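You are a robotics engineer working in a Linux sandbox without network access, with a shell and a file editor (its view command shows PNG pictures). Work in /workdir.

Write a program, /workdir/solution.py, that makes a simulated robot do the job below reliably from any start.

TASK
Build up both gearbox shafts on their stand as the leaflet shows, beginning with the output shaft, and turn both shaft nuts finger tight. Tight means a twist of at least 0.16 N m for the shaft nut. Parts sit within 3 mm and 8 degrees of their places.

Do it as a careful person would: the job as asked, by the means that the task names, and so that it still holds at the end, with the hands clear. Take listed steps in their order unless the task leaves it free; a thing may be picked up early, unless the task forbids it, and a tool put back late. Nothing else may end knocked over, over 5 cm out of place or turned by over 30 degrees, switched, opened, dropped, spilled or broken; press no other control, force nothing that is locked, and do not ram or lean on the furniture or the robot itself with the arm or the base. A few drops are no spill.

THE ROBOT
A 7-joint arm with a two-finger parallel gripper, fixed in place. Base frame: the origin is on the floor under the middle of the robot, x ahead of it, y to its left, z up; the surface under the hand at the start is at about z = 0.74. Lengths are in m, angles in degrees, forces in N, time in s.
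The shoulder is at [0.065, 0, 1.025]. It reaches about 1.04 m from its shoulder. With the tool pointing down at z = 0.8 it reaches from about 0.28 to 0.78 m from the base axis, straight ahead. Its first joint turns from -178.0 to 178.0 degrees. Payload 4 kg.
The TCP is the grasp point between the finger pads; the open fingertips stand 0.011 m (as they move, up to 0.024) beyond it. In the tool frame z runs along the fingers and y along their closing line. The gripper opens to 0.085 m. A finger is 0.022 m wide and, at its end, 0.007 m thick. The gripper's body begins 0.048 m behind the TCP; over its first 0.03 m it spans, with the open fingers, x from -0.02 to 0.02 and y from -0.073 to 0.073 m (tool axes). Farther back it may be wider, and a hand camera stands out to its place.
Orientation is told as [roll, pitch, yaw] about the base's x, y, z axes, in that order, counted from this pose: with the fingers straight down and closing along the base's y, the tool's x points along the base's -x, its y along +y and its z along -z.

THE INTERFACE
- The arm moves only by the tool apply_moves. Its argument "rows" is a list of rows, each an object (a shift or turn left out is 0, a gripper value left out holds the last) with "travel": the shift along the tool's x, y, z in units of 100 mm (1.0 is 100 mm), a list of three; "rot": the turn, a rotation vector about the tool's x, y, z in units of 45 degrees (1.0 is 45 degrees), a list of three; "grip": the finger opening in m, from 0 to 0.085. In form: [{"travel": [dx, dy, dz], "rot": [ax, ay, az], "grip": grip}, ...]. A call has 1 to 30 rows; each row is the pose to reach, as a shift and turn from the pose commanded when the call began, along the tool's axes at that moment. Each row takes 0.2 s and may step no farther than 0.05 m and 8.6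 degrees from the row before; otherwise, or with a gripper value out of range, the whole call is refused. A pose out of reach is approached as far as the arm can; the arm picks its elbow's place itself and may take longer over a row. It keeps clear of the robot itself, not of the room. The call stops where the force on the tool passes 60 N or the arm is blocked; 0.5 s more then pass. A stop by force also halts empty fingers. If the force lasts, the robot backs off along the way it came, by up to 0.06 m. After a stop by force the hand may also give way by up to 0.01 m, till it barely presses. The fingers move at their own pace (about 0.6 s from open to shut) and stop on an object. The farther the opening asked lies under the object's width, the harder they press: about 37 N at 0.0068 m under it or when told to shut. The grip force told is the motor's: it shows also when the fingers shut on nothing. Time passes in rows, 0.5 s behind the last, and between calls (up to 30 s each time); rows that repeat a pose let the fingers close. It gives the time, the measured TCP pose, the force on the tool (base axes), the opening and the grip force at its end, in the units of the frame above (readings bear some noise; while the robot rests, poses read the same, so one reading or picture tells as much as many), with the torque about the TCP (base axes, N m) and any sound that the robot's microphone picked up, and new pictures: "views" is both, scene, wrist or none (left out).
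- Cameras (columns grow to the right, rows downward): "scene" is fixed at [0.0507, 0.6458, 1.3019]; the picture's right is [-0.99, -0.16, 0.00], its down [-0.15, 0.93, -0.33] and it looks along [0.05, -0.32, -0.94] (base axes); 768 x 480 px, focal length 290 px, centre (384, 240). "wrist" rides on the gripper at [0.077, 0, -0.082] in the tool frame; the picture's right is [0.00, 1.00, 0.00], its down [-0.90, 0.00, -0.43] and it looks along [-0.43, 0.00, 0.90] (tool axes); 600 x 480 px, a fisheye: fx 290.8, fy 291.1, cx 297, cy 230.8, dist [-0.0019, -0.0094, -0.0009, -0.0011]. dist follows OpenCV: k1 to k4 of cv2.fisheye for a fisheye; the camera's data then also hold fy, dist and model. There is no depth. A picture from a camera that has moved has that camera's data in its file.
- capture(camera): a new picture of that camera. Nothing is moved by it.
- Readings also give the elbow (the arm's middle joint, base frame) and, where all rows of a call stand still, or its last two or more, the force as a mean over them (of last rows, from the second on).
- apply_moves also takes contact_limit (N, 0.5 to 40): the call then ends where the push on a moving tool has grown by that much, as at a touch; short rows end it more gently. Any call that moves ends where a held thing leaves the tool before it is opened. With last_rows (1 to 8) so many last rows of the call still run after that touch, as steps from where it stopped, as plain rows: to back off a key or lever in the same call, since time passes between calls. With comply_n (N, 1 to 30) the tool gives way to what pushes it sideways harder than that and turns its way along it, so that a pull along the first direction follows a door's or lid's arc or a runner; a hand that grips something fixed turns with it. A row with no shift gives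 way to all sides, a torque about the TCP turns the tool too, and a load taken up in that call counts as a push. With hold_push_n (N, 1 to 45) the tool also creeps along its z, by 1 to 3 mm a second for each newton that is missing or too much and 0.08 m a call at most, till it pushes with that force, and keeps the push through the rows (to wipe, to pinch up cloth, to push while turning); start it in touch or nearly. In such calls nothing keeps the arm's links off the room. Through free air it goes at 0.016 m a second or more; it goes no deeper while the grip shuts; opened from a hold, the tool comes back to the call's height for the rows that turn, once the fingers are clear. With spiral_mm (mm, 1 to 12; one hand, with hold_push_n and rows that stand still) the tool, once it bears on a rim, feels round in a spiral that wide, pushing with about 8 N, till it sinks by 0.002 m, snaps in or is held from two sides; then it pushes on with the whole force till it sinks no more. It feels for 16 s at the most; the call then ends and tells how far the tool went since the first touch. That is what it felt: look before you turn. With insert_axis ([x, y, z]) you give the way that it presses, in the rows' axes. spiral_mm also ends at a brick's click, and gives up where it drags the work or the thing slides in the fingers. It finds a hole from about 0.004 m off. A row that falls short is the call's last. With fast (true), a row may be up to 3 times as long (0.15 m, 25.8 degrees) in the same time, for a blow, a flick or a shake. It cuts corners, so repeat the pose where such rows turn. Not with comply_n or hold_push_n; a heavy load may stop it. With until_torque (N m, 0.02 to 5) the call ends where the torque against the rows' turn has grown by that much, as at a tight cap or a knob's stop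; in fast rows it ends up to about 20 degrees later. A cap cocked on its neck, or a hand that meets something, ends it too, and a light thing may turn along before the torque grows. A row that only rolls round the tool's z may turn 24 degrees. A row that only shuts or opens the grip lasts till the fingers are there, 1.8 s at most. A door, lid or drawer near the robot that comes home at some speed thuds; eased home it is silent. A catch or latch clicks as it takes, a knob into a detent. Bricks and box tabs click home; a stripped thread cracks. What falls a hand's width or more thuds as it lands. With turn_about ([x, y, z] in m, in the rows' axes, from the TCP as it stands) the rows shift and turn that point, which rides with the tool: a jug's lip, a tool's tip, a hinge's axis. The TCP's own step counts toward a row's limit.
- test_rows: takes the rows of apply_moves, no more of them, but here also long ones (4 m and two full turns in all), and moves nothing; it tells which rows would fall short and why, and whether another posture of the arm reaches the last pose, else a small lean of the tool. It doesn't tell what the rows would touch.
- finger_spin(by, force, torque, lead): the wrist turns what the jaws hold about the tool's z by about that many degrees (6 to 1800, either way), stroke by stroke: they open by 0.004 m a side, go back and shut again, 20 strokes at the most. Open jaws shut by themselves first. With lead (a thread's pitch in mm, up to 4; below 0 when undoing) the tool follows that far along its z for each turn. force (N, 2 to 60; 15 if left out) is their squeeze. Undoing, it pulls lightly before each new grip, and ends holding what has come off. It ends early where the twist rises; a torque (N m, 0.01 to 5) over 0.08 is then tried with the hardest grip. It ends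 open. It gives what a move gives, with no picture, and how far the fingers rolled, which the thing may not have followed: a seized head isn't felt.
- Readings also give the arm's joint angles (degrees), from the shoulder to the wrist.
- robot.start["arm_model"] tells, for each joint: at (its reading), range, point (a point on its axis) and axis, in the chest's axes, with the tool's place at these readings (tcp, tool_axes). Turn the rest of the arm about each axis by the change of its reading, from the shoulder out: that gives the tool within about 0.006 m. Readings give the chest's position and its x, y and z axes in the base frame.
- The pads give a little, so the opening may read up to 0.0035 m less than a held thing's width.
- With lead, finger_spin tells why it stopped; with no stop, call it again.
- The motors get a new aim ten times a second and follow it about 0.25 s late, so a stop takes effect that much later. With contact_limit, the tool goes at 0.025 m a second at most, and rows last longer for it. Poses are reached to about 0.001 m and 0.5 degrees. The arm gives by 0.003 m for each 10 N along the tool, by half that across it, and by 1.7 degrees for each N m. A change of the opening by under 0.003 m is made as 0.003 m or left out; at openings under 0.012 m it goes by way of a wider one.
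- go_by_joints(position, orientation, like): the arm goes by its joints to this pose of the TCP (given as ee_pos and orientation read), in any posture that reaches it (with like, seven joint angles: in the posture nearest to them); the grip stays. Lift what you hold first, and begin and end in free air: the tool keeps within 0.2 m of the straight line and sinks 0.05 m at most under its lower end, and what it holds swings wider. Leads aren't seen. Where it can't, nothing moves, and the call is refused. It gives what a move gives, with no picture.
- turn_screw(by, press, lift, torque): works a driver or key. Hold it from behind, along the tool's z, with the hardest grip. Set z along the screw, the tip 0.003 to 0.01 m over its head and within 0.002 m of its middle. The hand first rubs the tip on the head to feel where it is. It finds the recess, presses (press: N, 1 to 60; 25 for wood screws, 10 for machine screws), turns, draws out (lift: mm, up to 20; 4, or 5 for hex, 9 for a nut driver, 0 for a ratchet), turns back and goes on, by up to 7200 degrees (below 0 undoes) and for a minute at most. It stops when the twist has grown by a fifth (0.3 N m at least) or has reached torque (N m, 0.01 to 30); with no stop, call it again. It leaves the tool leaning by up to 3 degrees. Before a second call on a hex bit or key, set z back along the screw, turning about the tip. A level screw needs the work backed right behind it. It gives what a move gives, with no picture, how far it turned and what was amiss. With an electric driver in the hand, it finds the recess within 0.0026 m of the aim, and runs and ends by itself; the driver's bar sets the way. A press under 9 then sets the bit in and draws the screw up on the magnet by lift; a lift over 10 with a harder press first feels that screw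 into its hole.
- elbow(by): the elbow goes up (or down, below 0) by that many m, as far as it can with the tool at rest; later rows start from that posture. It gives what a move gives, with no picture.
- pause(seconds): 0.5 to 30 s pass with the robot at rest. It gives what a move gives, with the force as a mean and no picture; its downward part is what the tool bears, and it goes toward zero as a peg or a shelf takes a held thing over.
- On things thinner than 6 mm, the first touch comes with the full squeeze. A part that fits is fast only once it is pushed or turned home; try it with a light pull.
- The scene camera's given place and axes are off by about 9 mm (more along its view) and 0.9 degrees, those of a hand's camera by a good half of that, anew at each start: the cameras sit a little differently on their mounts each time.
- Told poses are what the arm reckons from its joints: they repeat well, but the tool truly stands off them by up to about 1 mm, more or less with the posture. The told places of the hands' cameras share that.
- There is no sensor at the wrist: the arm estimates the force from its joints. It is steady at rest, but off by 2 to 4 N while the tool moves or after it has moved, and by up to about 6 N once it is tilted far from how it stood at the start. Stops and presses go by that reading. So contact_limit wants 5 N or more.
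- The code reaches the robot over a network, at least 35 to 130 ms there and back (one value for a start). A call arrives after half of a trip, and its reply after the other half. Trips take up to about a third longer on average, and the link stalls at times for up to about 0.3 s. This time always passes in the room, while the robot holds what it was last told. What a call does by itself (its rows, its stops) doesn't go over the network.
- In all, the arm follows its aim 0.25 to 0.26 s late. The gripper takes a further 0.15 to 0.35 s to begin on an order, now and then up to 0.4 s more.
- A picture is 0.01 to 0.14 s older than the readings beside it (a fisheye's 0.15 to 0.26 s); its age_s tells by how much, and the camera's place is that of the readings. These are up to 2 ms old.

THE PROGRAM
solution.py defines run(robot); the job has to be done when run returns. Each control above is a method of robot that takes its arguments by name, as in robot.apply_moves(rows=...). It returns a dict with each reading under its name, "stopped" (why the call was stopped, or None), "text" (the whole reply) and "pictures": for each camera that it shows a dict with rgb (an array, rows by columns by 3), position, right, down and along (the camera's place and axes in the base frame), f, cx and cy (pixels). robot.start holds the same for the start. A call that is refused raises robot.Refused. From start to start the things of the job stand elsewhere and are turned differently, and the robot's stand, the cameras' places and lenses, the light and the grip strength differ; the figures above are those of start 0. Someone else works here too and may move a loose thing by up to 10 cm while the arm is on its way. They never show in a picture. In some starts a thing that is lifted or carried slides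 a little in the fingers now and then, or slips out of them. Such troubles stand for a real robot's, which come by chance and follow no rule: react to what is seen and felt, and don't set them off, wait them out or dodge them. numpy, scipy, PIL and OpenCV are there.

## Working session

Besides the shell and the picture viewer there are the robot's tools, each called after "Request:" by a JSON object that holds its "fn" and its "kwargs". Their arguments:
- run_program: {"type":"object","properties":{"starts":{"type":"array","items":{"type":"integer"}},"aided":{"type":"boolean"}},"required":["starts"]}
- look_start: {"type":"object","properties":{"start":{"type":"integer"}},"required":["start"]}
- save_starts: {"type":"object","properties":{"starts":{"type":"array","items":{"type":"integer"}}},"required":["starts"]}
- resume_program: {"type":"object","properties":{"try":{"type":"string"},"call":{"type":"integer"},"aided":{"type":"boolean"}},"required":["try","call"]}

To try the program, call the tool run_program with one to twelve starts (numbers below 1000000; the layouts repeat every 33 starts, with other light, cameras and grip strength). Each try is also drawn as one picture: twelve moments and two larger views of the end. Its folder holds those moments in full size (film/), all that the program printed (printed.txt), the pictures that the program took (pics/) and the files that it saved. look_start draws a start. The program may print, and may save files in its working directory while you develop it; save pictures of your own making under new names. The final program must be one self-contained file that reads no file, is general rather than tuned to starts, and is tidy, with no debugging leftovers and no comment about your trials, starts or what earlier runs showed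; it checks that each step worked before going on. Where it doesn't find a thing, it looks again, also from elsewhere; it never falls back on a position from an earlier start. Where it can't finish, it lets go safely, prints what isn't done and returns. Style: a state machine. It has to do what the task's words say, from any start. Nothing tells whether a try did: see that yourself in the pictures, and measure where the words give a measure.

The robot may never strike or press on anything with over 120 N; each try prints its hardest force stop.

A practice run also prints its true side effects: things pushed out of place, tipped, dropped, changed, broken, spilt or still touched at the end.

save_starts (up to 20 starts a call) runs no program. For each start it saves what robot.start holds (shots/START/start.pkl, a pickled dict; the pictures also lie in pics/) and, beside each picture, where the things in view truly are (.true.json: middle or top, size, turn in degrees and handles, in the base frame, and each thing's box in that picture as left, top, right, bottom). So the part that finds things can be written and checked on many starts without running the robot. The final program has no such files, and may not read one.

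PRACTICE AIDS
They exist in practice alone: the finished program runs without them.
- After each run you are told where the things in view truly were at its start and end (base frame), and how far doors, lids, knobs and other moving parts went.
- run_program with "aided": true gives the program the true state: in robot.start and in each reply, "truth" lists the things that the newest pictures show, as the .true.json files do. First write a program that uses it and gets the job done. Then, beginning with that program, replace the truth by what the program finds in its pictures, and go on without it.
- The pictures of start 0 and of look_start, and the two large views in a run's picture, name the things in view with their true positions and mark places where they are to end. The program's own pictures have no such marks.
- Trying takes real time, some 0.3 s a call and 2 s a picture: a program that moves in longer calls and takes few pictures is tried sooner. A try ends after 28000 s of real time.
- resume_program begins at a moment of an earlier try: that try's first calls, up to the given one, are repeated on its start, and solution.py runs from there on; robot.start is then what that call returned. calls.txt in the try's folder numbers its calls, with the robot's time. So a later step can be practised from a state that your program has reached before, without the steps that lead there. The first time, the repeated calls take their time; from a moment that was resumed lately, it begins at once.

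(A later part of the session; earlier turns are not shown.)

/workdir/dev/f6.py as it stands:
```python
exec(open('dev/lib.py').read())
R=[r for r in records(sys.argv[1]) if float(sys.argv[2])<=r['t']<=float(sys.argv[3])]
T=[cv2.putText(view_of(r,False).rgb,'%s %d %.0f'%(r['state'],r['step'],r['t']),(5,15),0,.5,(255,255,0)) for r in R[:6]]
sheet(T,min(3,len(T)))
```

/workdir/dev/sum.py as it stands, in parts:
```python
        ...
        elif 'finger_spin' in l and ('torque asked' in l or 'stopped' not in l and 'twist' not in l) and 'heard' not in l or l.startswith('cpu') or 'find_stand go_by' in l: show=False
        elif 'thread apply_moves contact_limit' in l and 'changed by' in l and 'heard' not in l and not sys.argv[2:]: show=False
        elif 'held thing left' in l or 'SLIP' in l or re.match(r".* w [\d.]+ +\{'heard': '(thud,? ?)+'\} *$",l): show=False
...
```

Request:
{"fn": "run_program", "kwargs": {"starts": [58,59,60,61,62,63,64,65,66,67,36,37], "aided": true}}

```text
start 58: the program ran to its end; ended at 947 s after 441 calls; force stops 0; side effects: none; picture: runs/019_start58/film.png
truly, at the start (base frame, m): ball bearing middle [0.328, 0.426, 0.759], turned 149.0 degrees; needle bush middle [0.384, 0.536, 0.77], turned 67.0 degrees; green ringed gear middle [0.469, 0.634, 0.77], turned 45.0 degrees; baulk ring middle [0.191, 0.535, 0.756], turned 99.0 degrees; synchro hub middle [0.316, 0.576, 0.764], turned 25.0 degrees; baulk ring middle [0.238, 0.696, 0.753], turned -125.0 degrees; needle bush middle [0.34, 0.658, 0.77], turned 135.0 degrees; orange ringed gear middle [0.419, 0.782, 0.764], turned -4.0 degrees; ball bearing middle [0.357, 0.302, 0.757], turned -72.0 degrees; ball bearing middle [0.533, 0.206, 0.759], turned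 102.0 degrees; yellow ringed pinion middle [0.761, 0.227, 0.761], turned 141.0 degrees; spacer sleeve middle [0.556, 0.045, 0.755], turned -164.0 degrees; red ringed pinion middle [0.764, 0.056, 0.761], turned 138.0 degrees; spacer sleeve middle [0.684, 0.357, 0.76], turned -68.0 degrees; blue ringed pinion middle [0.703, 0.137, 0.761], turned -174.0 degrees; ball bearing middle [0.623, 0.468, 0.759], turned -18.0 degrees
truly, at the end (base frame, m): ball bearing middle [0.499, 0.441, 0.893], turned 138.0 degrees; green ringed gear middle [0.498, 0.44, 0.807], turned 30.0 degrees; baulk ring middle [0.498, 0.441, 0.824], turned 60.0 degrees; synchro hub middle [0.499, 0.441, 0.837], turned -1.0 degrees; baulk ring middle [0.499, 0.441, 0.85], turned -165.0 degrees; orange ringed gear middle [0.499, 0.441, 0.867], turned -39.0 degrees; ball bearing middle [0.583, 0.334, 0.882], turned -83.0 degrees; ball bearing middle [0.583, 0.334, 0.781], turned 107.0 degrees; yellow ringed pinion middle [0.583, 0.334, 0.798], turned 148.0 degrees; red ringed pinion middle [0.583, 0.334, 0.832], turned 171.0 degrees; spacer sleeve middle [0.583, 0.334, 0.815], turned -67.0 degrees; blue ringed pinion middle [0.583, 0.334, 0.866], turned -150.0 degrees; ball bearing middle [0.499, 0.441, 0.781], turned -43.0 degrees; shaft nut middle [0.499, 0.441, 0.908], turned 152.0 degrees; shaft nut middle [0.583, 0.334, 0.898], turned -46.0 degrees; shaft stand middle [0.541, 0.388, 0.832], turned -52.0 degrees
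Both shafts are built up and their nuts are tight.

start 59: the program ran to its end; ended at 914 s after 414 calls; force stops 0; side effects: none; picture: runs/019_start59/film.png
truly, at the start (base frame, m): ball bearing middle [0.13, 0.491, 0.759], turned 11.0 degrees; needle bush middle [0.247, 0.591, 0.77], turned 171.0 degrees; green ringed gear middle [0.318, 0.663, 0.77], turned -49.0 degrees; baulk ring middle [0.041, 0.585, 0.756], turned 66.0 degrees; synchro hub middle [0.154, 0.6, 0.764], turned -52.0 degrees; baulk ring middle [0.132, 0.729, 0.756], turned -49.0 degrees; needle bush middle [0.059, 0.689, 0.77], turned 20.0 degrees; orange ringed gear middle [0.2, 0.816, 0.77], turned 83.0 degrees; ball bearing middle [0.279, 0.338, 0.759], turned -92.0 degrees; ball bearing middle [0.426, 0.202, 0.759], turned 79.0 degrees; yellow ringed pinion middle [0.695, 0.193, 0.761], turned -64.0 degrees; spacer sleeve middle [0.625, 0.434, 0.754], turned -24.0 degrees; red ringed pinion middle [0.558, 0.482, 0.761], turned 115.0 degrees; spacer sleeve middle [0.382, 0.313, 0.76], turned -136.0 degrees; blue ringed pinion middle [0.719, 0.315, 0.759], turned 64.0 degrees; ball bearing middle [0.52, 0.142, 0.759], turned -8.0 degrees
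truly, at the end (base frame, m): ball bearing middle [0.351, 0.524, 0.893], turned -13.0 degrees; green ringed gear middle [0.351, 0.525, 0.807], turned -58.0 degrees; synchro hub middle [0.351, 0.524, 0.837], turned -73.0 degrees; orange ringed gear middle [0.351, 0.525, 0.867], turned 57.0 degrees; ball bearing middle [0.441, 0.423, 0.781], turned 91.0 degrees; yellow ringed pinion middle [0.441, 0.422, 0.798], turned -26.0 degrees; red ringed pinion middle [0.441, 0.423, 0.832], turned 124.0 degrees; blue ringed pinion middle [0.441, 0.423, 0.866], turned 91.0 degrees; ball bearing middle [0.441, 0.422, 0.882], turned 31.0 degrees; shaft nut middle [0.441, 0.422, 0.898], turned -96.0 degrees; shaft nut middle [0.351, 0.524, 0.908], turned 106.0 degrees; shaft stand middle [0.396, 0.473, 0.832], turned -49.0 degrees; brown kit board middle [0.374, 0.453, 0.746], turned -49.0 degrees
Both shafts are built up and their nuts are tight.

start 60: the program ran to its end; ended at 1058 s after 450 calls; force stops 0; side effects: none; picture: runs/019_start60/film.png
truly, at the start (base frame, m): ball bearing middle [0.037, 0.48, 0.759], turned 47.0 degrees; needle bush middle [0.1, 0.674, 0.77], turned 63.0 degrees; green ringed gear middle [0.211, 0.674, 0.77], turned -38.0 degrees; baulk ring middle [-0.085, 0.582, 0.756], turned 162.0 degrees; synchro hub middle [0.114, 0.555, 0.764], turned 61.0 degrees; baulk ring middle [0.148, 0.809, 0.755], turned 153.0 degrees; needle bush middle [0.345, 0.704, 0.755], turned 140.0 degrees; orange ringed gear middle [0.031, 0.836, 0.764], turned -29.0 degrees; ball bearing middle [0.145, 0.44, 0.759], turned 90.0 degrees; ball bearing middle [0.53, 0.086, 0.755], turned -68.0 degrees; yellow ringed pinion middle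 [0.505, 0.389, 0.761], turned 125.0 degrees; spacer sleeve middle [0.433, 0.177, 0.76], turned 61.0 degrees; red ringed pinion middle [0.399, 0.605, 0.761], turned -167.0 degrees; spacer sleeve middle [0.365, 0.333, 0.76], turned 54.0 degrees; blue ringed pinion middle [0.627, 0.408, 0.761], turned 95.0 degrees; ball bearing middle [0.253, 0.347, 0.759], turned -127.0 degrees
truly, at the end (base frame, m): ball bearing middle [0.376, 0.46, 0.781], turned 21.0 degrees; green ringed gear middle [0.269, 0.544, 0.807], turned -46.0 degrees; synchro hub middle [0.269, 0.544, 0.837], turned 59.0 degrees; orange ringed gear middle [0.269, 0.545, 0.867], turned -53.0 degrees; ball bearing middle [0.376, 0.46, 0.882], turned -50.0 degrees; yellow ringed pinion middle [0.376, 0.46, 0.798], turned 139.0 degrees; red ringed pinion middle [0.376, 0.46, 0.832], turned 176.0 degrees; blue ringed pinion middle [0.376, 0.46, 0.866], turned 102.0 degrees; ball bearing middle [0.269, 0.544, 0.893], turned -118.0 degrees; shaft nut middle [0.376, 0.46, 0.898], turned 46.0 degrees; shaft nut middle [0.269, 0.544, 0.908], turned -27.0 degrees; shaft stand middle [0.322, 0.502, 0.832], turned -38.0 degrees; brown kit board middle [0.304, 0.478, 0.746], turned -38.0 degrees
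Both shafts are built up and their nuts are tight.

start 61: the program ran to its end; ended at 981 s after 446 calls; force stops 0; side effects: none; picture: runs/019_start61/film.png
truly, at the start (base frame, m): ball bearing middle [0.382, 0.575, 0.759], turned -20.0 degrees; needle bush middle [0.257, 0.272, 0.77], turned 54.0 degrees; green ringed gear middle [0.27, 0.624, 0.77], turned -50.0 degrees; baulk ring middle [-0.054, 0.627, 0.756], turned 16.0 degrees; synchro hub middle [0.122, 0.546, 0.764], turned 140.0 degrees; baulk ring middle [0.008, 0.482, 0.755], turned 143.0 degrees; needle bush middle [0.043, 0.575, 0.77], turned -109.0 degrees; orange ringed gear middle [0.096, 0.764, 0.77], turned 97.0 degrees; ball bearing middle [0.102, 0.446, 0.759], turned -161.0 degrees; ball bearing middle [0.298, 0.196, 0.757], turned 8.0 degrees; yellow ringed pinion middle [0.466, 0.058, 0.761], turned -126.0 degrees; spacer sleeve middle [0.682, 0.233, 0.76], turned -22.0 degrees; red ringed pinion middle [0.492, 0.448, 0.761], turned 42.0 degrees; spacer sleeve middle [0.522, 0.335, 0.76], turned -98.0 degrees; blue ringed pinion middle [0.444, 0.52, 0.759], turned -31.0 degrees; ball bearing middle [0.485, 0.186, 0.759], turned 110.0 degrees
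truly, at the end (base frame, m): green ringed gear middle [0.291, 0.478, 0.807], turned -59.0 degrees; synchro hub middle [0.291, 0.478, 0.837], turned 113.0 degrees; orange ringed gear middle [0.292, 0.478, 0.867], turned 77.0 degrees; ball bearing middle [0.29, 0.478, 0.893], turned -175.0 degrees; ball bearing middle [0.388, 0.383, 0.781], turned 13.0 degrees; yellow ringed pinion middle [0.388, 0.383, 0.798], turned -83.0 degrees; red ringed pinion middle [0.388, 0.383, 0.832], turned 47.0 degrees; blue ringed pinion middle [0.388, 0.384, 0.866], turned -43.0 degrees; ball bearing middle [0.388, 0.383, 0.882], turned 131.0 degrees; shaft nut middle [0.291, 0.478, 0.908], turned -8.0 degrees; shaft nut middle [0.388, 0.383, 0.898], turned -60.0 degrees; shaft stand middle [0.339, 0.431, 0.832], turned -44.0 degrees; brown kit board middle [0.318, 0.409, 0.746], turned -44.0 degrees; gearbox shaft set leaflet middle [0.491, 0.701, 0.873], turned -48.0 degrees
Both shafts are built up and their nuts are tight.

start 62: the program ran to its end; ended at 1035 s after 471 calls; force stops 0; side effects: none; picture: runs/019_start62/film.png
truly, at the start (base frame, m): ball bearing middle [0.397, 0.314, 0.759], turned -85.0 degrees; needle bush middle [0.378, 0.373, 0.77], turned -5.0 degrees; green ringed gear middle [0.503, 0.326, 0.77], turned -15.0 degrees; baulk ring middle [0.381, 0.553, 0.753], turned 37.0 degrees; synchro hub middle [0.678, 0.15, 0.761], turned -3.0 degrees; baulk ring middle [0.482, 0.548, 0.756], turned 171.0 degrees; needle bush middle [0.644, 0.272, 0.77], turned -88.0 degrees; orange ringed gear middle [0.62, 0.518, 0.77], turned 42.0 degrees; ball bearing middle [0.456, 0.446, 0.759], turned -177.0 degrees; ball bearing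 middle [0.558, -0.299, 0.756], turned 64.0 degrees; yellow ringed pinion middle [0.4, 0.053, 0.761], turned -142.0 degrees; spacer sleeve middle [0.438, -0.259, 0.76], turned -25.0 degrees; red ringed pinion middle [0.366, 0.161, 0.761], turned 159.0 degrees; spacer sleeve middle [0.347, -0.026, 0.754], turned -171.0 degrees; blue ringed pinion middle [0.611, -0.058, 0.761], turned 12.0 degrees; ball bearing middle [0.66, 0.051, 0.759], turned 83.0 degrees
truly, at the end (base frame, m): green ringed gear middle [0.533, 0.201, 0.807], turned -23.0 degrees; baulk ring middle [0.534, 0.201, 0.85], turned -15.0 degrees; synchro hub middle [0.533, 0.201, 0.837], turned 18.0 degrees; baulk ring middle [0.534, 0.201, 0.824], turned 146.0 degrees; orange ringed gear middle [0.534, 0.201, 0.867], turned 26.0 degrees; ball bearing middle [0.546, 0.065, 0.882], turned 146.0 degrees; ball bearing middle [0.546, 0.065, 0.781], turned 136.0 degrees; yellow ringed pinion middle [0.546, 0.066, 0.798], turned -142.0 degrees; red ringed pinion middle [0.546, 0.066, 0.832], turned 144.0 degrees; spacer sleeve middle [0.546, 0.065, 0.815], turned -156.0 degrees; blue ringed pinion middle [0.546, 0.066, 0.866], turned 26.0 degrees; ball bearing middle [0.533, 0.201, 0.893], turned 100.0 degrees; shaft nut middle [0.546, 0.065, 0.898], turned 93.0 degrees; shaft nut middle [0.533, 0.201, 0.908], turned 61.0 degrees; shaft stand middle [0.54, 0.133, 0.832], turned -85.0 degrees; brown kit board middle [0.51, 0.13, 0.746], turned -85.0 degrees
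Both shafts are built up and their nuts are tight.

start 63: the program ran to its end; ended at 923 s after 426 calls; force stops 0; side effects: none; picture: runs/019_start63/film.png
truly, at the start (base frame, m): ball bearing middle [0.111, 0.514, 0.757], turned -174.0 degrees; needle bush middle [0.026, 0.667, 0.755], turned 42.0 degrees; green ringed gear middle [0.443, 0.646, 0.767], turned 39.0 degrees; baulk ring middle [0.252, 0.387, 0.756], turned -9.0 degrees; synchro hub middle [0.264, 0.668, 0.764], turned -142.0 degrees; baulk ring middle [0.139, 0.695, 0.756], turned -86.0 degrees; needle bush middle [0.336, 0.711, 0.77], turned 15.0 degrees; orange ringed gear middle [0.275, 0.843, 0.763], turned -176.0 degrees; ball bearing middle [0.188, 0.606, 0.759], turned 178.0 degrees; ball bearing middle [0.398, 0.164, 0.756], turned -53.0 degrees; yellow ringed pinion middle [0.653, 0.07, 0.761], turned 129.0 degrees; spacer sleeve middle [0.487, 0.074, 0.76], turned -56.0 degrees; red ringed pinion middle [0.596, 0.194, 0.761], turned -43.0 degrees; spacer sleeve middle [0.748, 0.179, 0.76], turned -85.0 degrees; blue ringed pinion middle [0.319, 0.26, 0.758], turned 34.0 degrees; ball bearing middle [0.688, 0.281, 0.759], turned -117.0 degrees
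truly, at the end (base frame, m): ball bearing middle [0.4, 0.475, 0.893], turned -180.0 degrees; green ringed gear middle [0.401, 0.475, 0.807], turned 42.0 degrees; orange ringed gear middle [0.4, 0.475, 0.867], turned -161.0 degrees; ball bearing middle [0.487, 0.37, 0.882], turned -47.0 degrees; yellow ringed pinion middle [0.487, 0.37, 0.798], turned 160.0 degrees; red ringed pinion middle [0.487, 0.37, 0.832], turned -31.0 degrees; blue ringed pinion middle [0.487, 0.37, 0.866], turned 33.0 degrees; ball bearing middle [0.487, 0.37, 0.781], turned -93.0 degrees; shaft nut middle [0.487, 0.37, 0.898], turned -116.0 degrees; shaft nut middle [0.4, 0.475, 0.908], turned -82.0 degrees; shaft stand middle [0.443, 0.422, 0.832], turned -50.0 degrees; brown kit board middle [0.42, 0.403, 0.746], turned -50.0 degrees
Both shafts are built up and their nuts are tight.

start 64: the program ran to its end; ended at 930 s after 408 calls; force stops 0; side effects: none; picture: runs/019_start64/film.png
truly, at the start (base frame, m): ball bearing middle [0.4, 0.524, 0.756], turned 53.0 degrees; needle bush middle [0.424, 0.449, 0.77], turned 112.0 degrees; green ringed gear middle [0.682, 0.331, 0.77], turned -85.0 degrees; baulk ring middle [0.438, 0.21, 0.756], turned -169.0 degrees; synchro hub middle [0.733, 0.554, 0.76], turned -54.0 degrees; baulk ring middle [0.506, 0.485, 0.756], turned -53.0 degrees; needle bush middle [0.514, 0.137, 0.77], turned 45.0 degrees; orange ringed gear middle [0.681, 0.434, 0.77], turned 13.0 degrees; ball bearing middle [0.586, 0.322, 0.759], turned -85.0 degrees; ball bearing middle [0.735, -0.036, 0.759], turned 173.0 degrees; yellow ringed pinion middle [0.729, -0.124, 0.761], turned 14.0 degrees; spacer sleeve middle [0.472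, -0.29, 0.757], turned -15.0 degrees; red ringed pinion middle [0.449, -0.011, 0.759], turned 3.0 degrees; spacer sleeve middle [0.806, -0.222, 0.755], turned 17.0 degrees; blue ringed pinion middle [0.616, -0.277, 0.761], turned -167.0 degrees; ball bearing middle [0.749, 0.172, 0.759], turned -103.0 degrees
truly, at the end (base frame, m): ball bearing middle [0.638, 0.064, 0.882], turned 31.0 degrees; green ringed gear middle [0.626, 0.199, 0.807], turned -101.0 degrees; synchro hub middle [0.627, 0.199, 0.837], turned -104.0 degrees; orange ringed gear middle [0.627, 0.199, 0.867], turned -1.0 degrees; ball bearing middle [0.627, 0.199, 0.893], turned -97.0 degrees; ball bearing middle [0.639, 0.064, 0.781], turned -177.0 degrees; yellow ringed pinion middle [0.639, 0.064, 0.798], turned 31.0 degrees; red ringed pinion middle [0.639, 0.064, 0.832], turned 15.0 degrees; blue ringed pinion middle [0.639, 0.064, 0.866], turned -139.0 degrees; shaft nut middle [0.626, 0.199, 0.908], turned 67.0 degrees; shaft nut middle [0.638, 0.064, 0.898], turned 147.0 degrees; shaft stand middle [0.632, 0.131, 0.832], turned -85.0 degrees; brown kit board middle [0.603, 0.129, 0.746], turned -85.0 degrees
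Both shafts are built up and their nuts are tight.

start 65: the program ran to its end; ended at 892 s after 408 calls; force stops 0; side effects: none; picture: runs/019_start65/film.png
truly, at the start (base frame, m): ball bearing middle [0.42, 0.225, 0.759], turned 42.0 degrees; needle bush middle [0.075, 0.454, 0.77], turned -54.0 degrees; green ringed gear middle [0.415, 0.539, 0.77], turned -121.0 degrees; baulk ring middle [0.131, 0.383, 0.755], turned -138.0 degrees; synchro hub middle [0.291, 0.438, 0.764], turned -38.0 degrees; baulk ring middle [0.185, 0.598, 0.756], turned -57.0 degrees; needle bush middle [0.485, 0.477, 0.77], turned -131.0 degrees; orange ringed gear middle [0.268, 0.666, 0.77], turned 30.0 degrees; ball bearing middle [0.317, 0.194, 0.758], turned -123.0 degrees; ball bearing middle [0.635, 0.003, 0.759], turned -39.0 degrees; yellow ringed pinion middle [0.664, 0.273, 0.761], turned -27.0 degrees; spacer sleeve middle [0.568, 0.2, 0.76], turned -134.0 degrees; red ringed pinion middle [0.413, 0.086, 0.757], turned -119.0 degrees; spacer sleeve middle [0.751, -0.002, 0.756], turned -60.0 degrees; blue ringed pinion middle [0.6, 0.38, 0.759], turned 119.0 degrees; ball bearing middle [0.754, 0.227, 0.756], turned -100.0 degrees
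truly, at the end (base frame, m): green ringed gear middle [0.42, 0.369, 0.807], turned -135.0 degrees; synchro hub middle [0.42, 0.369, 0.837], turned -52.0 degrees; orange ringed gear middle [0.42, 0.369, 0.867], turned 1.0 degrees; ball bearing middle [0.419, 0.369, 0.893], turned -126.0 degrees; ball bearing middle [0.515, 0.272, 0.882], turned -8.0 degrees; yellow ringed pinion middle [0.515, 0.271, 0.798], turned -24.0 degrees; spacer sleeve middle [0.515, 0.272, 0.815], turned -117.0 degrees; red ringed pinion middle [0.515, 0.272, 0.832], turned -116.0 degrees; blue ringed pinion middle [0.515, 0.272, 0.866], turned 96.0 degrees; ball bearing middle [0.515, 0.272, 0.781], turned -86.0 degrees; shaft nut middle [0.42, 0.369, 0.908], turned 34.0 degrees; shaft nut middle [0.515, 0.271, 0.898], turned 120.0 degrees; shaft stand middle [0.467, 0.32, 0.832], turned -46.0 degrees; brown kit board middle [0.446, 0.299, 0.746], turned -46.0 degrees; gearbox shaft set leaflet middle [0.713, 0.498, 0.873], turned -41.0 degrees
Both shafts are built up and their nuts are tight.

start 66: the program ran to its end; ended at 955 s after 426 calls; force stops 0; side effects: none; picture: runs/019_start66/film.png
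truly, at the start (base frame, m): ball bearing middle [0.199, 0.357, 0.759], turned -15.0 degrees; needle bush middle [0.115, 0.451, 0.77], turned 41.0 degrees; green ringed gear middle [0.287, 0.596, 0.77], turned -44.0 degrees; baulk ring middle [0.05, 0.674, 0.756], turned 73.0 degrees; synchro hub middle [0.122, 0.615, 0.764], turned 20.0 degrees; baulk ring middle [0.091, 0.518, 0.756], turned -58.0 degrees; needle bush middle [0.192, 0.673, 0.77], turned -49.0 degrees; orange ringed gear middle [0.167, 0.758, 0.77], turned -149.0 degrees; ball bearing middle [0.204, 0.476, 0.759], turned -27.0 degrees; ball bearing middle [0.371, 0.241, 0.759], turned 41.0 degrees; yellow ringed pinion middle [0.483, 0.118, 0.761], turned -41.0 degrees; spacer sleeve middle [0.39, 0.123, 0.756], turned 87.0 degrees; red ringed pinion middle [0.474, 0.486, 0.761], turned 154.0 degrees; spacer sleeve middle [0.298, 0.284, 0.76], turned 99.0 degrees; blue ringed pinion middle [0.634, 0.149, 0.761], turned -155.0 degrees; ball bearing middle [0.586, 0.271, 0.759], turned 72.0 degrees
truly, at the end (base frame, m): ball bearing middle [0.33, 0.46, 0.893], turned -28.0 degrees; green ringed gear middle [0.331, 0.46, 0.807], turned -59.0 degrees; baulk ring middle [0.331, 0.459, 0.85], turned 46.0 degrees; synchro hub middle [0.33, 0.46, 0.837], turned -14.0 degrees; baulk ring middle [0.33, 0.46, 0.824], turned -91.0 degrees; orange ringed gear middle [0.331, 0.46, 0.867], turned -165.0 degrees; ball bearing middle [0.33, 0.46, 0.781], turned -52.0 degrees; ball bearing middle [0.427, 0.365, 0.781], turned 61.0 degrees; yellow ringed pinion middle [0.427, 0.365, 0.798], turned -10.0 degrees; red ringed pinion middle [0.427, 0.365, 0.832], turned 151.0 degrees; blue ringed pinion middle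 [0.428, 0.365, 0.866], turned -118.0 degrees; ball bearing middle [0.428, 0.365, 0.882], turned 93.0 degrees; shaft nut middle [0.428, 0.365, 0.898], turned -141.0 degrees; shaft nut middle [0.33, 0.46, 0.908], turned -33.0 degrees; shaft stand middle [0.379, 0.412, 0.832], turned -44.0 degrees; brown kit board middle [0.358, 0.391, 0.746], turned -44.0 degrees
Both shafts are built up and their nuts are tight.

start 67: the program ran to its end; ended at 1025 s after 460 calls; force stops 0; side effects: none; picture: runs/019_start67/film.png
truly, at the start (base frame, m): ball bearing middle [0.333, 0.41, 0.759], turned 121.0 degrees; needle bush middle [0.181, 0.377, 0.755], turned -49.0 degrees; green ringed gear middle [0.497, 0.521, 0.77], turned -48.0 degrees; baulk ring middle [0.193, 0.516, 0.756], turned -51.0 degrees; synchro hub middle [0.256, 0.452, 0.764], turned 28.0 degrees; baulk ring middle [0.253, 0.591, 0.756], turned 118.0 degrees; needle bush middle [0.097, 0.561, 0.755], turned -142.0 degrees; orange ringed gear middle [0.435, 0.653, 0.764], turned -89.0 degrees; ball bearing middle [0.632, 0.402, 0.755], turned 69.0 degrees; ball bearing middle [0.673, -0.03, 0.759], turned 28.0 degrees; yellow ringed pinion middle [0.626, -0.088, 0.761], turned -138.0 degrees; spacer sleeve middle [0.469, 0.118, 0.76], turned 172.0 degrees; red ringed pinion middle [0.733, 0.212, 0.761], turned -18.0 degrees; spacer sleeve middle [0.602, 0.024, 0.76], turned 97.0 degrees; blue ringed pinion middle [0.515, 0.047, 0.761], turned -156.0 degrees; ball bearing middle [0.424, 0.225, 0.759], turned -44.0 degrees
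truly, at the end (base frame, m): ball bearing middle [0.479, 0.364, 0.893], turned 110.0 degrees; green ringed gear middle [0.479, 0.364, 0.807], turned -57.0 degrees; synchro hub middle [0.479, 0.363, 0.837], turned -1.0 degrees; orange ringed gear middle [0.479, 0.364, 0.867], turned -104.0 degrees; ball bearing middle [0.564, 0.258, 0.781], turned 56.0 degrees; ball bearing middle [0.564, 0.258, 0.882], turned 56.0 degrees; yellow ringed pinion middle [0.564, 0.258, 0.798], turned -109.0 degrees; red ringed pinion middle [0.564, 0.258, 0.832], turned -9.0 degrees; blue ringed pinion middle [0.564, 0.258, 0.866], turned -135.0 degrees; shaft nut middle [0.564, 0.258, 0.898], turned -165.0 degrees; shaft nut middle [0.478, 0.364, 0.908], turned 133.0 degrees; shaft stand middle [0.521, 0.311, 0.832], turned -51.0 degrees; brown kit board middle [0.498, 0.292, 0.746], turned -51.0 degrees
Both shafts are built up and their nuts are tight.

start 36: the program ran to its end; ended at 982 s after 441 calls; force stops 0; side effects: none; picture: runs/019_start36/film.png
truly, at the start (base frame, m): ball bearing middle [0.353, 0.323, 0.759], turned -9.0 degrees; needle bush middle [0.278, 0.429, 0.77], turned 81.0 degrees; green ringed gear middle [0.47, 0.45, 0.77], turned -162.0 degrees; baulk ring middle [0.294, 0.564, 0.756], turned 139.0 degrees; synchro hub middle [0.445, 0.561, 0.764], turned 30.0 degrees; baulk ring middle [0.407, 0.653, 0.756], turned -95.0 degrees; needle bush middle [0.361, 0.487, 0.77], turned -65.0 degrees; orange ringed gear middle [0.571, 0.646, 0.77], turned -30.0 degrees; ball bearing middle [0.61, 0.199, 0.759], turned -136.0 degrees; ball bearing middle [0.295, 0.085, 0.758], turned -92.0 degrees; yellow ringed pinion middle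 [0.333, -0.175, 0.758], turned 14.0 degrees; spacer sleeve middle [0.435, -0.116, 0.76], turned -85.0 degrees; red ringed pinion middle [0.637, -0.022, 0.758], turned -155.0 degrees; spacer sleeve middle [0.603, 0.066, 0.76], turned 93.0 degrees; blue ringed pinion middle [0.319, 0.183, 0.761], turned 132.0 degrees; ball bearing middle [0.415, 0.052, 0.759], turned -109.0 degrees
truly, at the end (base frame, m): green ringed gear middle [0.472, 0.332, 0.807], turned -172.0 degrees; baulk ring middle [0.472, 0.332, 0.824], turned 115.0 degrees; synchro hub middle [0.471, 0.332, 0.837], turned 18.0 degrees; orange ringed gear middle [0.472, 0.332, 0.867], turned -40.0 degrees; ball bearing middle [0.471, 0.332, 0.893], turned -114.0 degrees; ball bearing middle [0.482, 0.196, 0.882], turned -94.0 degrees; yellow ringed pinion middle [0.481, 0.197, 0.798], turned 98.0 degrees; red ringed pinion middle [0.481, 0.196, 0.832], turned -61.0 degrees; spacer sleeve middle [0.481, 0.197, 0.815], turned 116.0 degrees; blue ringed pinion middle [0.482, 0.197, 0.866], turned 124.0 degrees; ball bearing middle [0.482, 0.196, 0.781], turned -86.0 degrees; shaft nut middle [0.482, 0.196, 0.898], turned 43.0 degrees; shaft nut middle [0.471, 0.332, 0.908], turned 24.0 degrees; shaft stand middle [0.476, 0.264, 0.832], turned -86.0 degrees; brown kit board middle [0.446, 0.262, 0.746], turned -86.0 degrees; gearbox shaft set leaflet middle [0.785, 0.27, 0.873], turned -93.0 degrees
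Both shafts are built up and their nuts are tight.

start 37: the program ran to its end; ended at 953 s after 424 calls; force stops 0; side effects: none; picture: runs/019_start37/film.png
truly, at the start (base frame, m): ball bearing middle [0.164, 0.493, 0.758], turned -29.0 degrees; needle bush middle [0.379, 0.616, 0.77], turned 20.0 degrees; green ringed gear middle [0.332, 0.373, 0.77], turned -154.0 degrees; baulk ring middle [0.139, 0.64, 0.756], turned 47.0 degrees; synchro hub middle [0.333, 0.525, 0.764], turned 128.0 degrees; baulk ring middle [0.434, 0.7, 0.752], turned -154.0 degrees; needle bush middle [0.174, 0.729, 0.756], turned -141.0 degrees; orange ringed gear middle [0.358, 0.803, 0.763], turned -92.0 degrees; ball bearing middle [0.592, 0.453, 0.759], turned 144.0 degrees; ball bearing middle [0.729, 0.174, 0.759], turned 117.0 degrees; yellow ringed pinion middle [0.454, 0.131, 0.758], turned -141.0 degrees; spacer sleeve middle [0.823, 0.113, 0.756], turned -156.0 degrees; red ringed pinion middle [0.54, 0.025, 0.759], turned 67.0 degrees; spacer sleeve middle [0.678, 0.309, 0.76], turned -110.0 degrees; blue ringed pinion middle [0.367, 0.241, 0.759], turned 102.0 degrees; ball bearing middle [0.68, 0.003, 0.758], turned 162.0 degrees
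truly, at the end (base frame, m): ball bearing middle [0.449, 0.451, 0.893], turned -30.0 degrees; green ringed gear middle [0.45, 0.451, 0.807], turned -160.0 degrees; synchro hub middle [0.449, 0.451, 0.837], turned 110.0 degrees; orange ringed gear middle [0.45, 0.451, 0.867], turned -134.0 degrees; ball bearing middle [0.535, 0.345, 0.781], turned 133.0 degrees; yellow ringed pinion middle [0.535, 0.345, 0.798], turned -126.0 degrees; red ringed pinion middle [0.535, 0.345, 0.832], turned 80.0 degrees; blue ringed pinion middle [0.535, 0.345, 0.866], turned 101.0 degrees; ball bearing middle [0.535, 0.345, 0.882], turned -141.0 degrees; shaft nut middle [0.449, 0.451, 0.908], turned 13.0 degrees; shaft nut middle [0.535, 0.345, 0.898], turned -51.0 degrees; shaft stand middle [0.492, 0.398, 0.832], turned -51.0 degrees; brown kit board middle [0.469, 0.379, 0.746], turned -51.0 degrees
Both shafts are built up and their nuts are tight.
```

```bash
cd /workdir; N=13 python dev/sum.py 019 | cut -c1-170
```

```text
== 019_start36 t 977 j3 55 drops 0 surveys 0 touches 1 cpu 70.4
 * pick  contact_limit t 79.2 z 0.8036 F [0.9, -1.6, 0.7] w 0.0705 row 9: changed by was asked; the commanded pose n {'row 9': "touch; the commanded pose now lies on the 
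 0 pick ball b t81 dw 17.9 -> inspect
 * pick  contact_limit t 94.5 z 0.8028 F [1.5, -1.2, -0.6] w 0.0705 row 9: changed by was asked; the commanded pose n {'row 9': "touch; the commanded pose now lies on the
 0 pick ball b t96 dw 17.9 -> inspect
 * pick  contact_limit t 111.9 z 0.8035 F [-0.1, -0.5, 0.6] w 0.0705 row 9: changed by was asked; the commanded pose n {'row 9': "touch; the commanded pose now lies on th
 0 pick ball b t114 dw 17.9 -> inspect
 * thread  hold_push_n,spiral_mm,insert_axis t 291.9 z 0.9079 F [1.2, 1.4, -2.1] w 0.058 row 5: it sank and bears again, or is held from t {'the tool went since the first
17 inspect shaft t823 [ 0.6422 -0.1179 0.7554] tilt 41 s15.2 c2.78 e0.67 skew 35 lean 20 roll -140 grip 13.5 -> pick
== 019_start37 t 948 j3 44 drops 0 surveys 0 touches 0 cpu 62.7
 * pick  contact_limit t 145.6 z 0.8043 F [-0.1, -0.1, 2.7] w 0.0696 row 12: changed by was asked; the commanded pose {'row 12': "touch; the commanded pose now lies on th
 2 pick green t148 dw 18.2 -> inspect
 2 inspect green t153 -> inspect
== 019_start58 t 943 j3 35 drops 1 surveys 1 touches 1 cpu 75.7
 * pick  t 361.1 z 0.7861 F [-1.8, 0.0, -5.0] w 0.0728 row 5: the arm was blocked; the commanded pose is {'row 5': 'the arm was blocked; the commanded pose is now the mea
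== 019_start59 t 909 j3 30 drops 0 surveys 0 touches 1 cpu 67.8
 * thread  hold_push_n,spiral_mm,insert_axis t 238.9 z 0.8659 F [2.8, 1.1, -3.7] w 0.0581 row 5: it sank and bears again, or is held from t {'the tool went since the firs
 8 aim ball b t365 moved 3.9 0 fit [-0.2 0.2 3.9] c2.08 e0.52 true [-0.2 -0.8 3.8] tilt 2 -> thread
13 aim red ri t649 moved 6.2 0 fit [0.5 0. 6.2] c1.93 e0.67 true [-1.5 -0.9 6.6] tilt 0 -> carry
== 019_start60 t 1053 j3 47 drops 0 surveys 1 touches 2 cpu 81.9
 * thread  hold_push_n,spiral_mm,insert_axis t 330.3 z 0.8674 F [0.6, 6.0, 6.7] w 0.0557 {'the tool went since the first touch': [0.0056, -0.0072, -0.0004]} 
 5 check_seat baulk t343 UNSEEN true [ 4.6 -6.7 2.1] 7 off [ 5.1 -6.6 3.6] tilt 7 c1.83 e0.58 true [ 4.6 -6.7 2.1] 7 FLIP -> pick
 * pick  t 348.8 z 0.9383 F [-0.6, 1.1, -0.1] w 0.0752 {'out of reach, approached as far as the arm can': 'row 20 (row 20: joint 6, 7 at its end (1 is at the shoulder); s
 * pick go_by_joints t 364.8 z 1.0793 F [-1.4, 1.3, -0.9] w 0.0752 
== 019_start61 t 976 j3 55 drops 0 surveys 0 touches 2 cpu 67.0
 8 pick ball b t358 dw 18.0 -> inspect
 8 inspect ball b t363 -> inspect
 * thread  hold_push_n,spiral_mm,insert_axis t 756.3 z 0.9013 F [0.2, 1.3, -0.9] w 0.0587 row 5: it sank and bears again, or is held from t {'the tool went since the firs
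15 check_seat blue r t766 UNSEEN true [ 1. 0.1 25.9] 10 off [ 1. 0.8 26.5] tilt 10 c2.21 e0.64 true [ 1. 0.1 25.9] 10 -> pick
== 019_start62 t 1030 j3 50 drops 2 surveys 2 touches 1 cpu 91.0
== 019_start63 t 918 j3 81 drops 0 surveys 1 touches 0 cpu 67.6
== 019_start64 t 927 j3 69 drops 0 surveys 0 touches 0 cpu 62.8
== 019_start65 t 888 j3 49 drops 0 surveys 0 touches 0 cpu 64.1
== 019_start66 t 951 j3 33 drops 0 surveys 1 touches 0 cpu 70.5
== 019_start67 t 1021 j3 56 drops 1 surveys 1 touches 2 cpu 76.7
 0 pick ball b t81 dw 18.8 -> inspect
 0 inspect ball b t87 -> inspect
 * thread  hold_push_n,spiral_mm,insert_axis t 662.2 z 0.9 F [0.6, 0.5, -0.3] w 0.0519 row 5: it sank and bears again, or is held from t {'the tool went since the first t
```

```bash
cd /workdir && cp -r src data/src_019; f(){ sed "s/stopped in row \([0-9]*\): changed by was.*/touch \1/; s/apply_moves//" | tr -s ' ' | cut -c1-190; }; sed -n 2,16p data/runs/019_start36.log | f; echo; grep -B6 -A3 "t 291.9" data/runs/019_start36.log | f; echo; grep -B6 -A3 "t 238.9" data/runs/019_start59.log | f; echo; grep -B7 -A14 "t 330.3" data/runs/019_start60.log | f; echo; grep -B6 -A10 "t 756.3" data/runs/019_start61.log | f; echo; grep -B6 -A3 "t 662.2" data/runs/019_start67.log | f; grep -h "blocked" data/runs/019*.log | sed 's/{.*}//'; grep -c FLIP data/runs/019*.log | tr '\n' ' '; python dev/f6.py 019_start36 60 74
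```

```text
 0 find_stand ball b t44 j3 -24 missing 0 -> choose
 0 inspect ball b t72 j3 -17 [0.3535 0.3229 0.7598] tilt 0 s35.3 c2.54 e0.65 skew 0 lean 0 roll 2 grip 13.5 -> pick
 * pick contact_limit t 79.2 z 0.8036 F [0.9, -1.6, 0.7] w 0.0705 touch 9
 0 pick ball b t81 j3 -29 dw 17.9 -> inspect
 0 inspect ball b t87 j3 -17 [0.3535 0.3229 0.7595] tilt 0 s36.4 c2.60 e0.65 skew 0 lean 0 roll 2 grip 13.5 -> pick
 * pick contact_limit t 94.5 z 0.8028 F [1.5, -1.2, -0.6] w 0.0705 touch 9
 0 pick ball b t96 j3 -26 dw 17.9 -> inspect
 0 inspect ball b t104 j3 -6 [0.3534 0.3231 0.7599] tilt 0 s36.7 c2.71 e0.63 skew 0 lean 0 roll 2 grip 13.5 -> pick
 * pick contact_limit t 111.9 z 0.8035 F [-0.1, -0.5, 0.6] w 0.0705 touch 9
 0 pick ball b t114 j3 -22 dw 17.9 -> inspect
 0 inspect ball b t124 j3 -50 [0.3538 0.3236 0.7595] tilt 0 s35.1 c2.47 e0.66 skew 0 lean 0 roll 17 grip 13.5 -> pick
 0 pick ball b t137 j3 -22 dw -1.7 -> carry
 0 carry ball b t140 j3 -20 -> aim
 0 aim ball b t141 j3 -20 moved 1.1 0 fit [-0.7 0.4 -0.7] c2.33 e0.50 true [-0.8 -0.4 -0.8] tilt 0 -> thread
 0 thread ball b t146 j3 -20 -> release

 3 check_seat baulk t252 j3 -18 off [-0.1 0.1 1.2] tilt 0 c1.87 e0.54 true [-0.6 0.1 -0.4] 0 -> next_step
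 4 inspect synchr t259 j3 -18 [0.4451 0.5605 0.7637] tilt 0 s57.1 c2.93 e0.71 skew 0 lean 0 roll -6 grip 13.5 -> pick
 4 pick synchr t269 j3 -17 dw -1.3 -> carry
 4 carry synchr t272 j3 -17 -> aim
 4 aim synchr t274 j3 -17 moved 0.9 0 fit [-0.5 0.7 -0.4] c2.15 e0.67 true [ 0.1 0.8 -1.4] tilt 0 -> thread
 * thread contact_limit t 277.3 z 0.9177 F [0.0, 0.6, -1.7] w 0.058 touch 8
 * thread hold_push_n,spiral_mm,insert_axis t 291.9 z 0.9079 F [1.2, 1.4, -2.1] w 0.058 stopped in row 5: it sank and bears again, or is held from t {'the tool went since the first touch': [
 4 thread synchr t294 j3 -16 -> release
 4 release synchr t298 j3 -17 -> check_seat
 4 check_seat synchr t300 j3 -15 off [-0. 0.1 0.6] tilt 0 c2.41 e0.69 true [-0.6 0.1 0.3] 0 -> next_step

 3 check_seat baulk t202 j3 -18 off [-0.3 0.2 0.4] tilt 1 c1.93 e0.56 true [-1.9 -0.1 -0.4] 0 -> next_step
 4 inspect synchr t210 j3 -24 [0.1552 0.6012 0.7635] tilt 0 s49.2 c2.85 e0.63 skew 0 lean 0 roll 5 grip 13.5 -> pick
 4 pick synchr t221 j3 -23 dw -1.1 -> carry
 4 carry synchr t225 j3 -20 -> aim
 4 aim synchr t226 j3 -20 moved 0.2 0 fit [ 0.1 0.1 -0.2] c2.13 e0.62 true [-0.2 -0.9 -0.9] tilt 0 -> thread
 * thread contact_limit t 230.1 z 0.9096 F [-0.7, 1.2, -7.0] w 0.0581 touch 9
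 * thread hold_push_n,spiral_mm,insert_axis t 238.9 z 0.8659 F [2.8, 1.1, -3.7] w 0.0581 stopped in row 5: it sank and bears again, or is held from t {'the tool went since the first touch': 
 4 thread synchr t240 j3 -19 -> release
 4 release synchr t244 j3 -20 -> check_seat
 4 check_seat synchr t246 j3 -18 off [-0.1 -0.1 0.2] tilt 0 c2.51 e0.61 true [-1.9 -1.1 0.3] 0 -> next_step

 4 check_seat synchr t245 j3 -6 off [-0. 0.2 0.1] tilt 0 c2.20 e0.70 true [-0.4 -0.7 0.3] 0 -> next_step
 5 survey baulk t268 j3 -15 missing 0 -> choose
 5 inspect baulk t288 j3 -17 [0.1485 0.8108 0.7556] tilt 23 s37.1 c2.30 e0.72 skew 45 lean 27 roll -6 grip 8.4 -> pick
 5 pick baulk t299 j3 9 dw -1.1 -> carry
 5 carry baulk t308 j3 -13 FLIP -> aim
 5 aim baulk t309 j3 -13 moved 0.9 0 fit [0.6 0.4 0.5] c2.01 e0.48 true [ 0.8 -0.7 -0.2] tilt 0 FLIP -> thread
 * thread contact_limit t 314.6 z 0.8681 F [-0.7, 1.0, 0.7] w 0.0557 touch 16
 * thread hold_push_n,spiral_mm,insert_axis t 330.3 z 0.8674 F [0.6, 6.0, 6.7] w 0.0557 {'the tool went since the first touch': [0.0056, -0.0072, -0.0004]} 
 5 thread baulk t330 j3 -16 FLIP -> release
 5 release baulk t335 j3 -10 FLIP -> check_seat
 5 check_seat baulk t343 j3 -34 UNSEEN true [ 4.6 -6.7 2.1] 7 off [ 5.1 -6.6 3.6] tilt 7 c1.83 e0.58 true [ 4.6 -6.7 2.1] 7 FLIP -> pick
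 * pick t 348.8 z 0.9383 F [-0.6, 1.1, -0.1] w 0.0752 {'out of reach, approached as far as the arm can': 'row 20 (row 20: joint 6, 7 at its end (1 is at the shoulder); short by 0.003 m and 9
 * pick go_by_joints t 364.8 z 1.0793 F [-1.4, 1.3, -0.9] w 0.0752 
 5 pick baulk t376 j3 -20 dw -1.1 -> carry
 5 carry baulk t378 j3 -9 -> aim
 5 aim baulk t379 j3 -9 moved 2.4 0 fit [ 2.2 -0.3 -0.8] c1.33 e0.49 true [ 0.8 -0.4 0.6] tilt 1 -> thread
 5 thread baulk t384 j3 -7 -> release
 5 release baulk t388 j3 -8 -> check_seat
 5 check_seat baulk t390 j3 -8 off [ 0.1 -0.1 1.1] tilt 0 c2.05 e0.48 true [-0.4 -1.7 0.1] 0 -> next_step
 6 inspect needle t398 j3 -4 [0.1003 0.6748 0.77 ] tilt 0 s18.1 c2.45 e0.61 skew 0 lean 0 roll -5 grip 25.2 -> pick
 6 pick needle t407 j3 -4 dw -0.7 -> carry
 6 carry needle t411 j3 -1 -> aim

14 check_seat spacer t721 j3 -4 off [-0.2 0.1 -0. ] tilt 0 c2.64 e0.60 true [ 0. -0.9 0. ] 0 -> next_step
15 inspect blue r t728 j3 1 [0.4442 0.5207 0.7595] tilt 21 s24.8 c1.54 e0.61 skew 25 lean 8 roll 9 grip 17.4 -> pick
15 pick blue r t739 j3 -12 dw -0.3 -> carry
15 carry blue r t741 j3 -8 -> aim
15 aim blue r t742 j3 -8 moved 1.1 0 fit [-0.5 -0.4 -1. ] c1.35 e0.59 true [ 0.1 -0.6 -0.6] tilt 0 -> thread
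 * thread contact_limit t 746.4 z 0.9018 F [0.2, 0.8, -1.1] w 0.0587 touch 8
 * thread hold_push_n,spiral_mm,insert_axis t 756.3 z 0.9013 F [0.2, 1.3, -0.9] w 0.0587 stopped in row 5: it sank and bears again, or is held from t {'the tool went since the first touch': 
15 thread blue r t756 j3 -6 -> release
15 release blue r t759 j3 -8 -> check_seat
15 check_seat blue r t766 j3 9 UNSEEN true [ 1. 0.1 25.9] 10 off [ 1. 0.8 26.5] tilt 10 c2.21 e0.64 true [ 1. 0.1 25.9] 10 -> pick
15 pick blue r t776 j3 -7 dw -0.3 -> carry
15 carry blue r t777 j3 -9 -> aim
15 aim blue r t778 j3 -9 moved 0.5 0 fit [ 0.4 -0.1 0.3] c2.02 e0.62 true [ 0.6 -0.4 0.4] tilt 1 -> thread
15 thread blue r t782 j3 -8 -> release
15 release blue r t785 j3 -9 -> check_seat
15 check_seat blue r t787 j3 -8 off [ 0.1 -0. 0.1] tilt 0 c2.19 e0.59 true [ 0. 0.1 -0.1] 0 -> next_step
16 inspect ball b t794 j3 -1 [0.4851 0.1863 0.7596] tilt 0 s34.1 c2.64 e0.60 skew 0 lean 0 roll 7 grip 13.5 -> pick

 9 tighten shaft t624 j3 17 off [0.1 0.1 1.3] tilt 1 c2.66 e0.53 -> next_step
10 inspect ball b t633 j3 -2 [0.6314 0.4037 0.755 ] tilt 18 s20.5 c1.63 e0.58 skew 25 lean 7 roll 4 grip 14.0 -> pick
10 pick ball b t644 j3 -7 dw -0.1 -> carry
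10 carry ball b t646 j3 -7 -> aim
10 aim ball b t647 j3 -7 moved 0.5 0 fit [ 0.4 0.3 -0. ] c1.61 e0.57 true [ 0.4 1.4 -0.3] tilt 1 -> thread
 * thread contact_limit t 651.3 z 0.9024 F [2.0, -0.7, 2.0] w 0.0519 touch 8
 * thread hold_push_n,spiral_mm,insert_axis t 662.2 z 0.9 F [0.6, 0.5, -0.3] w 0.0519 stopped in row 5: it sank and bears again, or is held from t {'the tool went since the first touch': [-0
10 thread ball b t664 j3 -5 -> release
10 release ball b t668 j3 -8 -> check_seat
10 check_seat ball b t670 j3 -5 off [ 0.2 -0.2 0. ] tilt 0 c1.58 e0.61 true [ 0.4 -1.3 -0.5] 0 -> next_step
   * pick apply_moves  t 361.1 z 0.7861 F [-1.8, 0.0, -5.0] w 0.0728 stopped in row 5: the arm was blocked; the commanded pose is  [58.1, 75.7, -17.9, 27.5, 8.9, 54.4, -1.3]
data/runs/019_start36.log:0 data/runs/019_start37.log:0 data/runs/019_start58.log:0 data/runs/019_start59.log:0 data/runs/019_start60.log:5 data/runs/019_start61.log:0 data/runs/019_start62.log:0 data/runs/019_start63.log:0 data/runs/019_start64.log:0 data/runs/019_start65.log:0 data/runs/019_start66.log:0 data/runs/019_start67.log:0 
```

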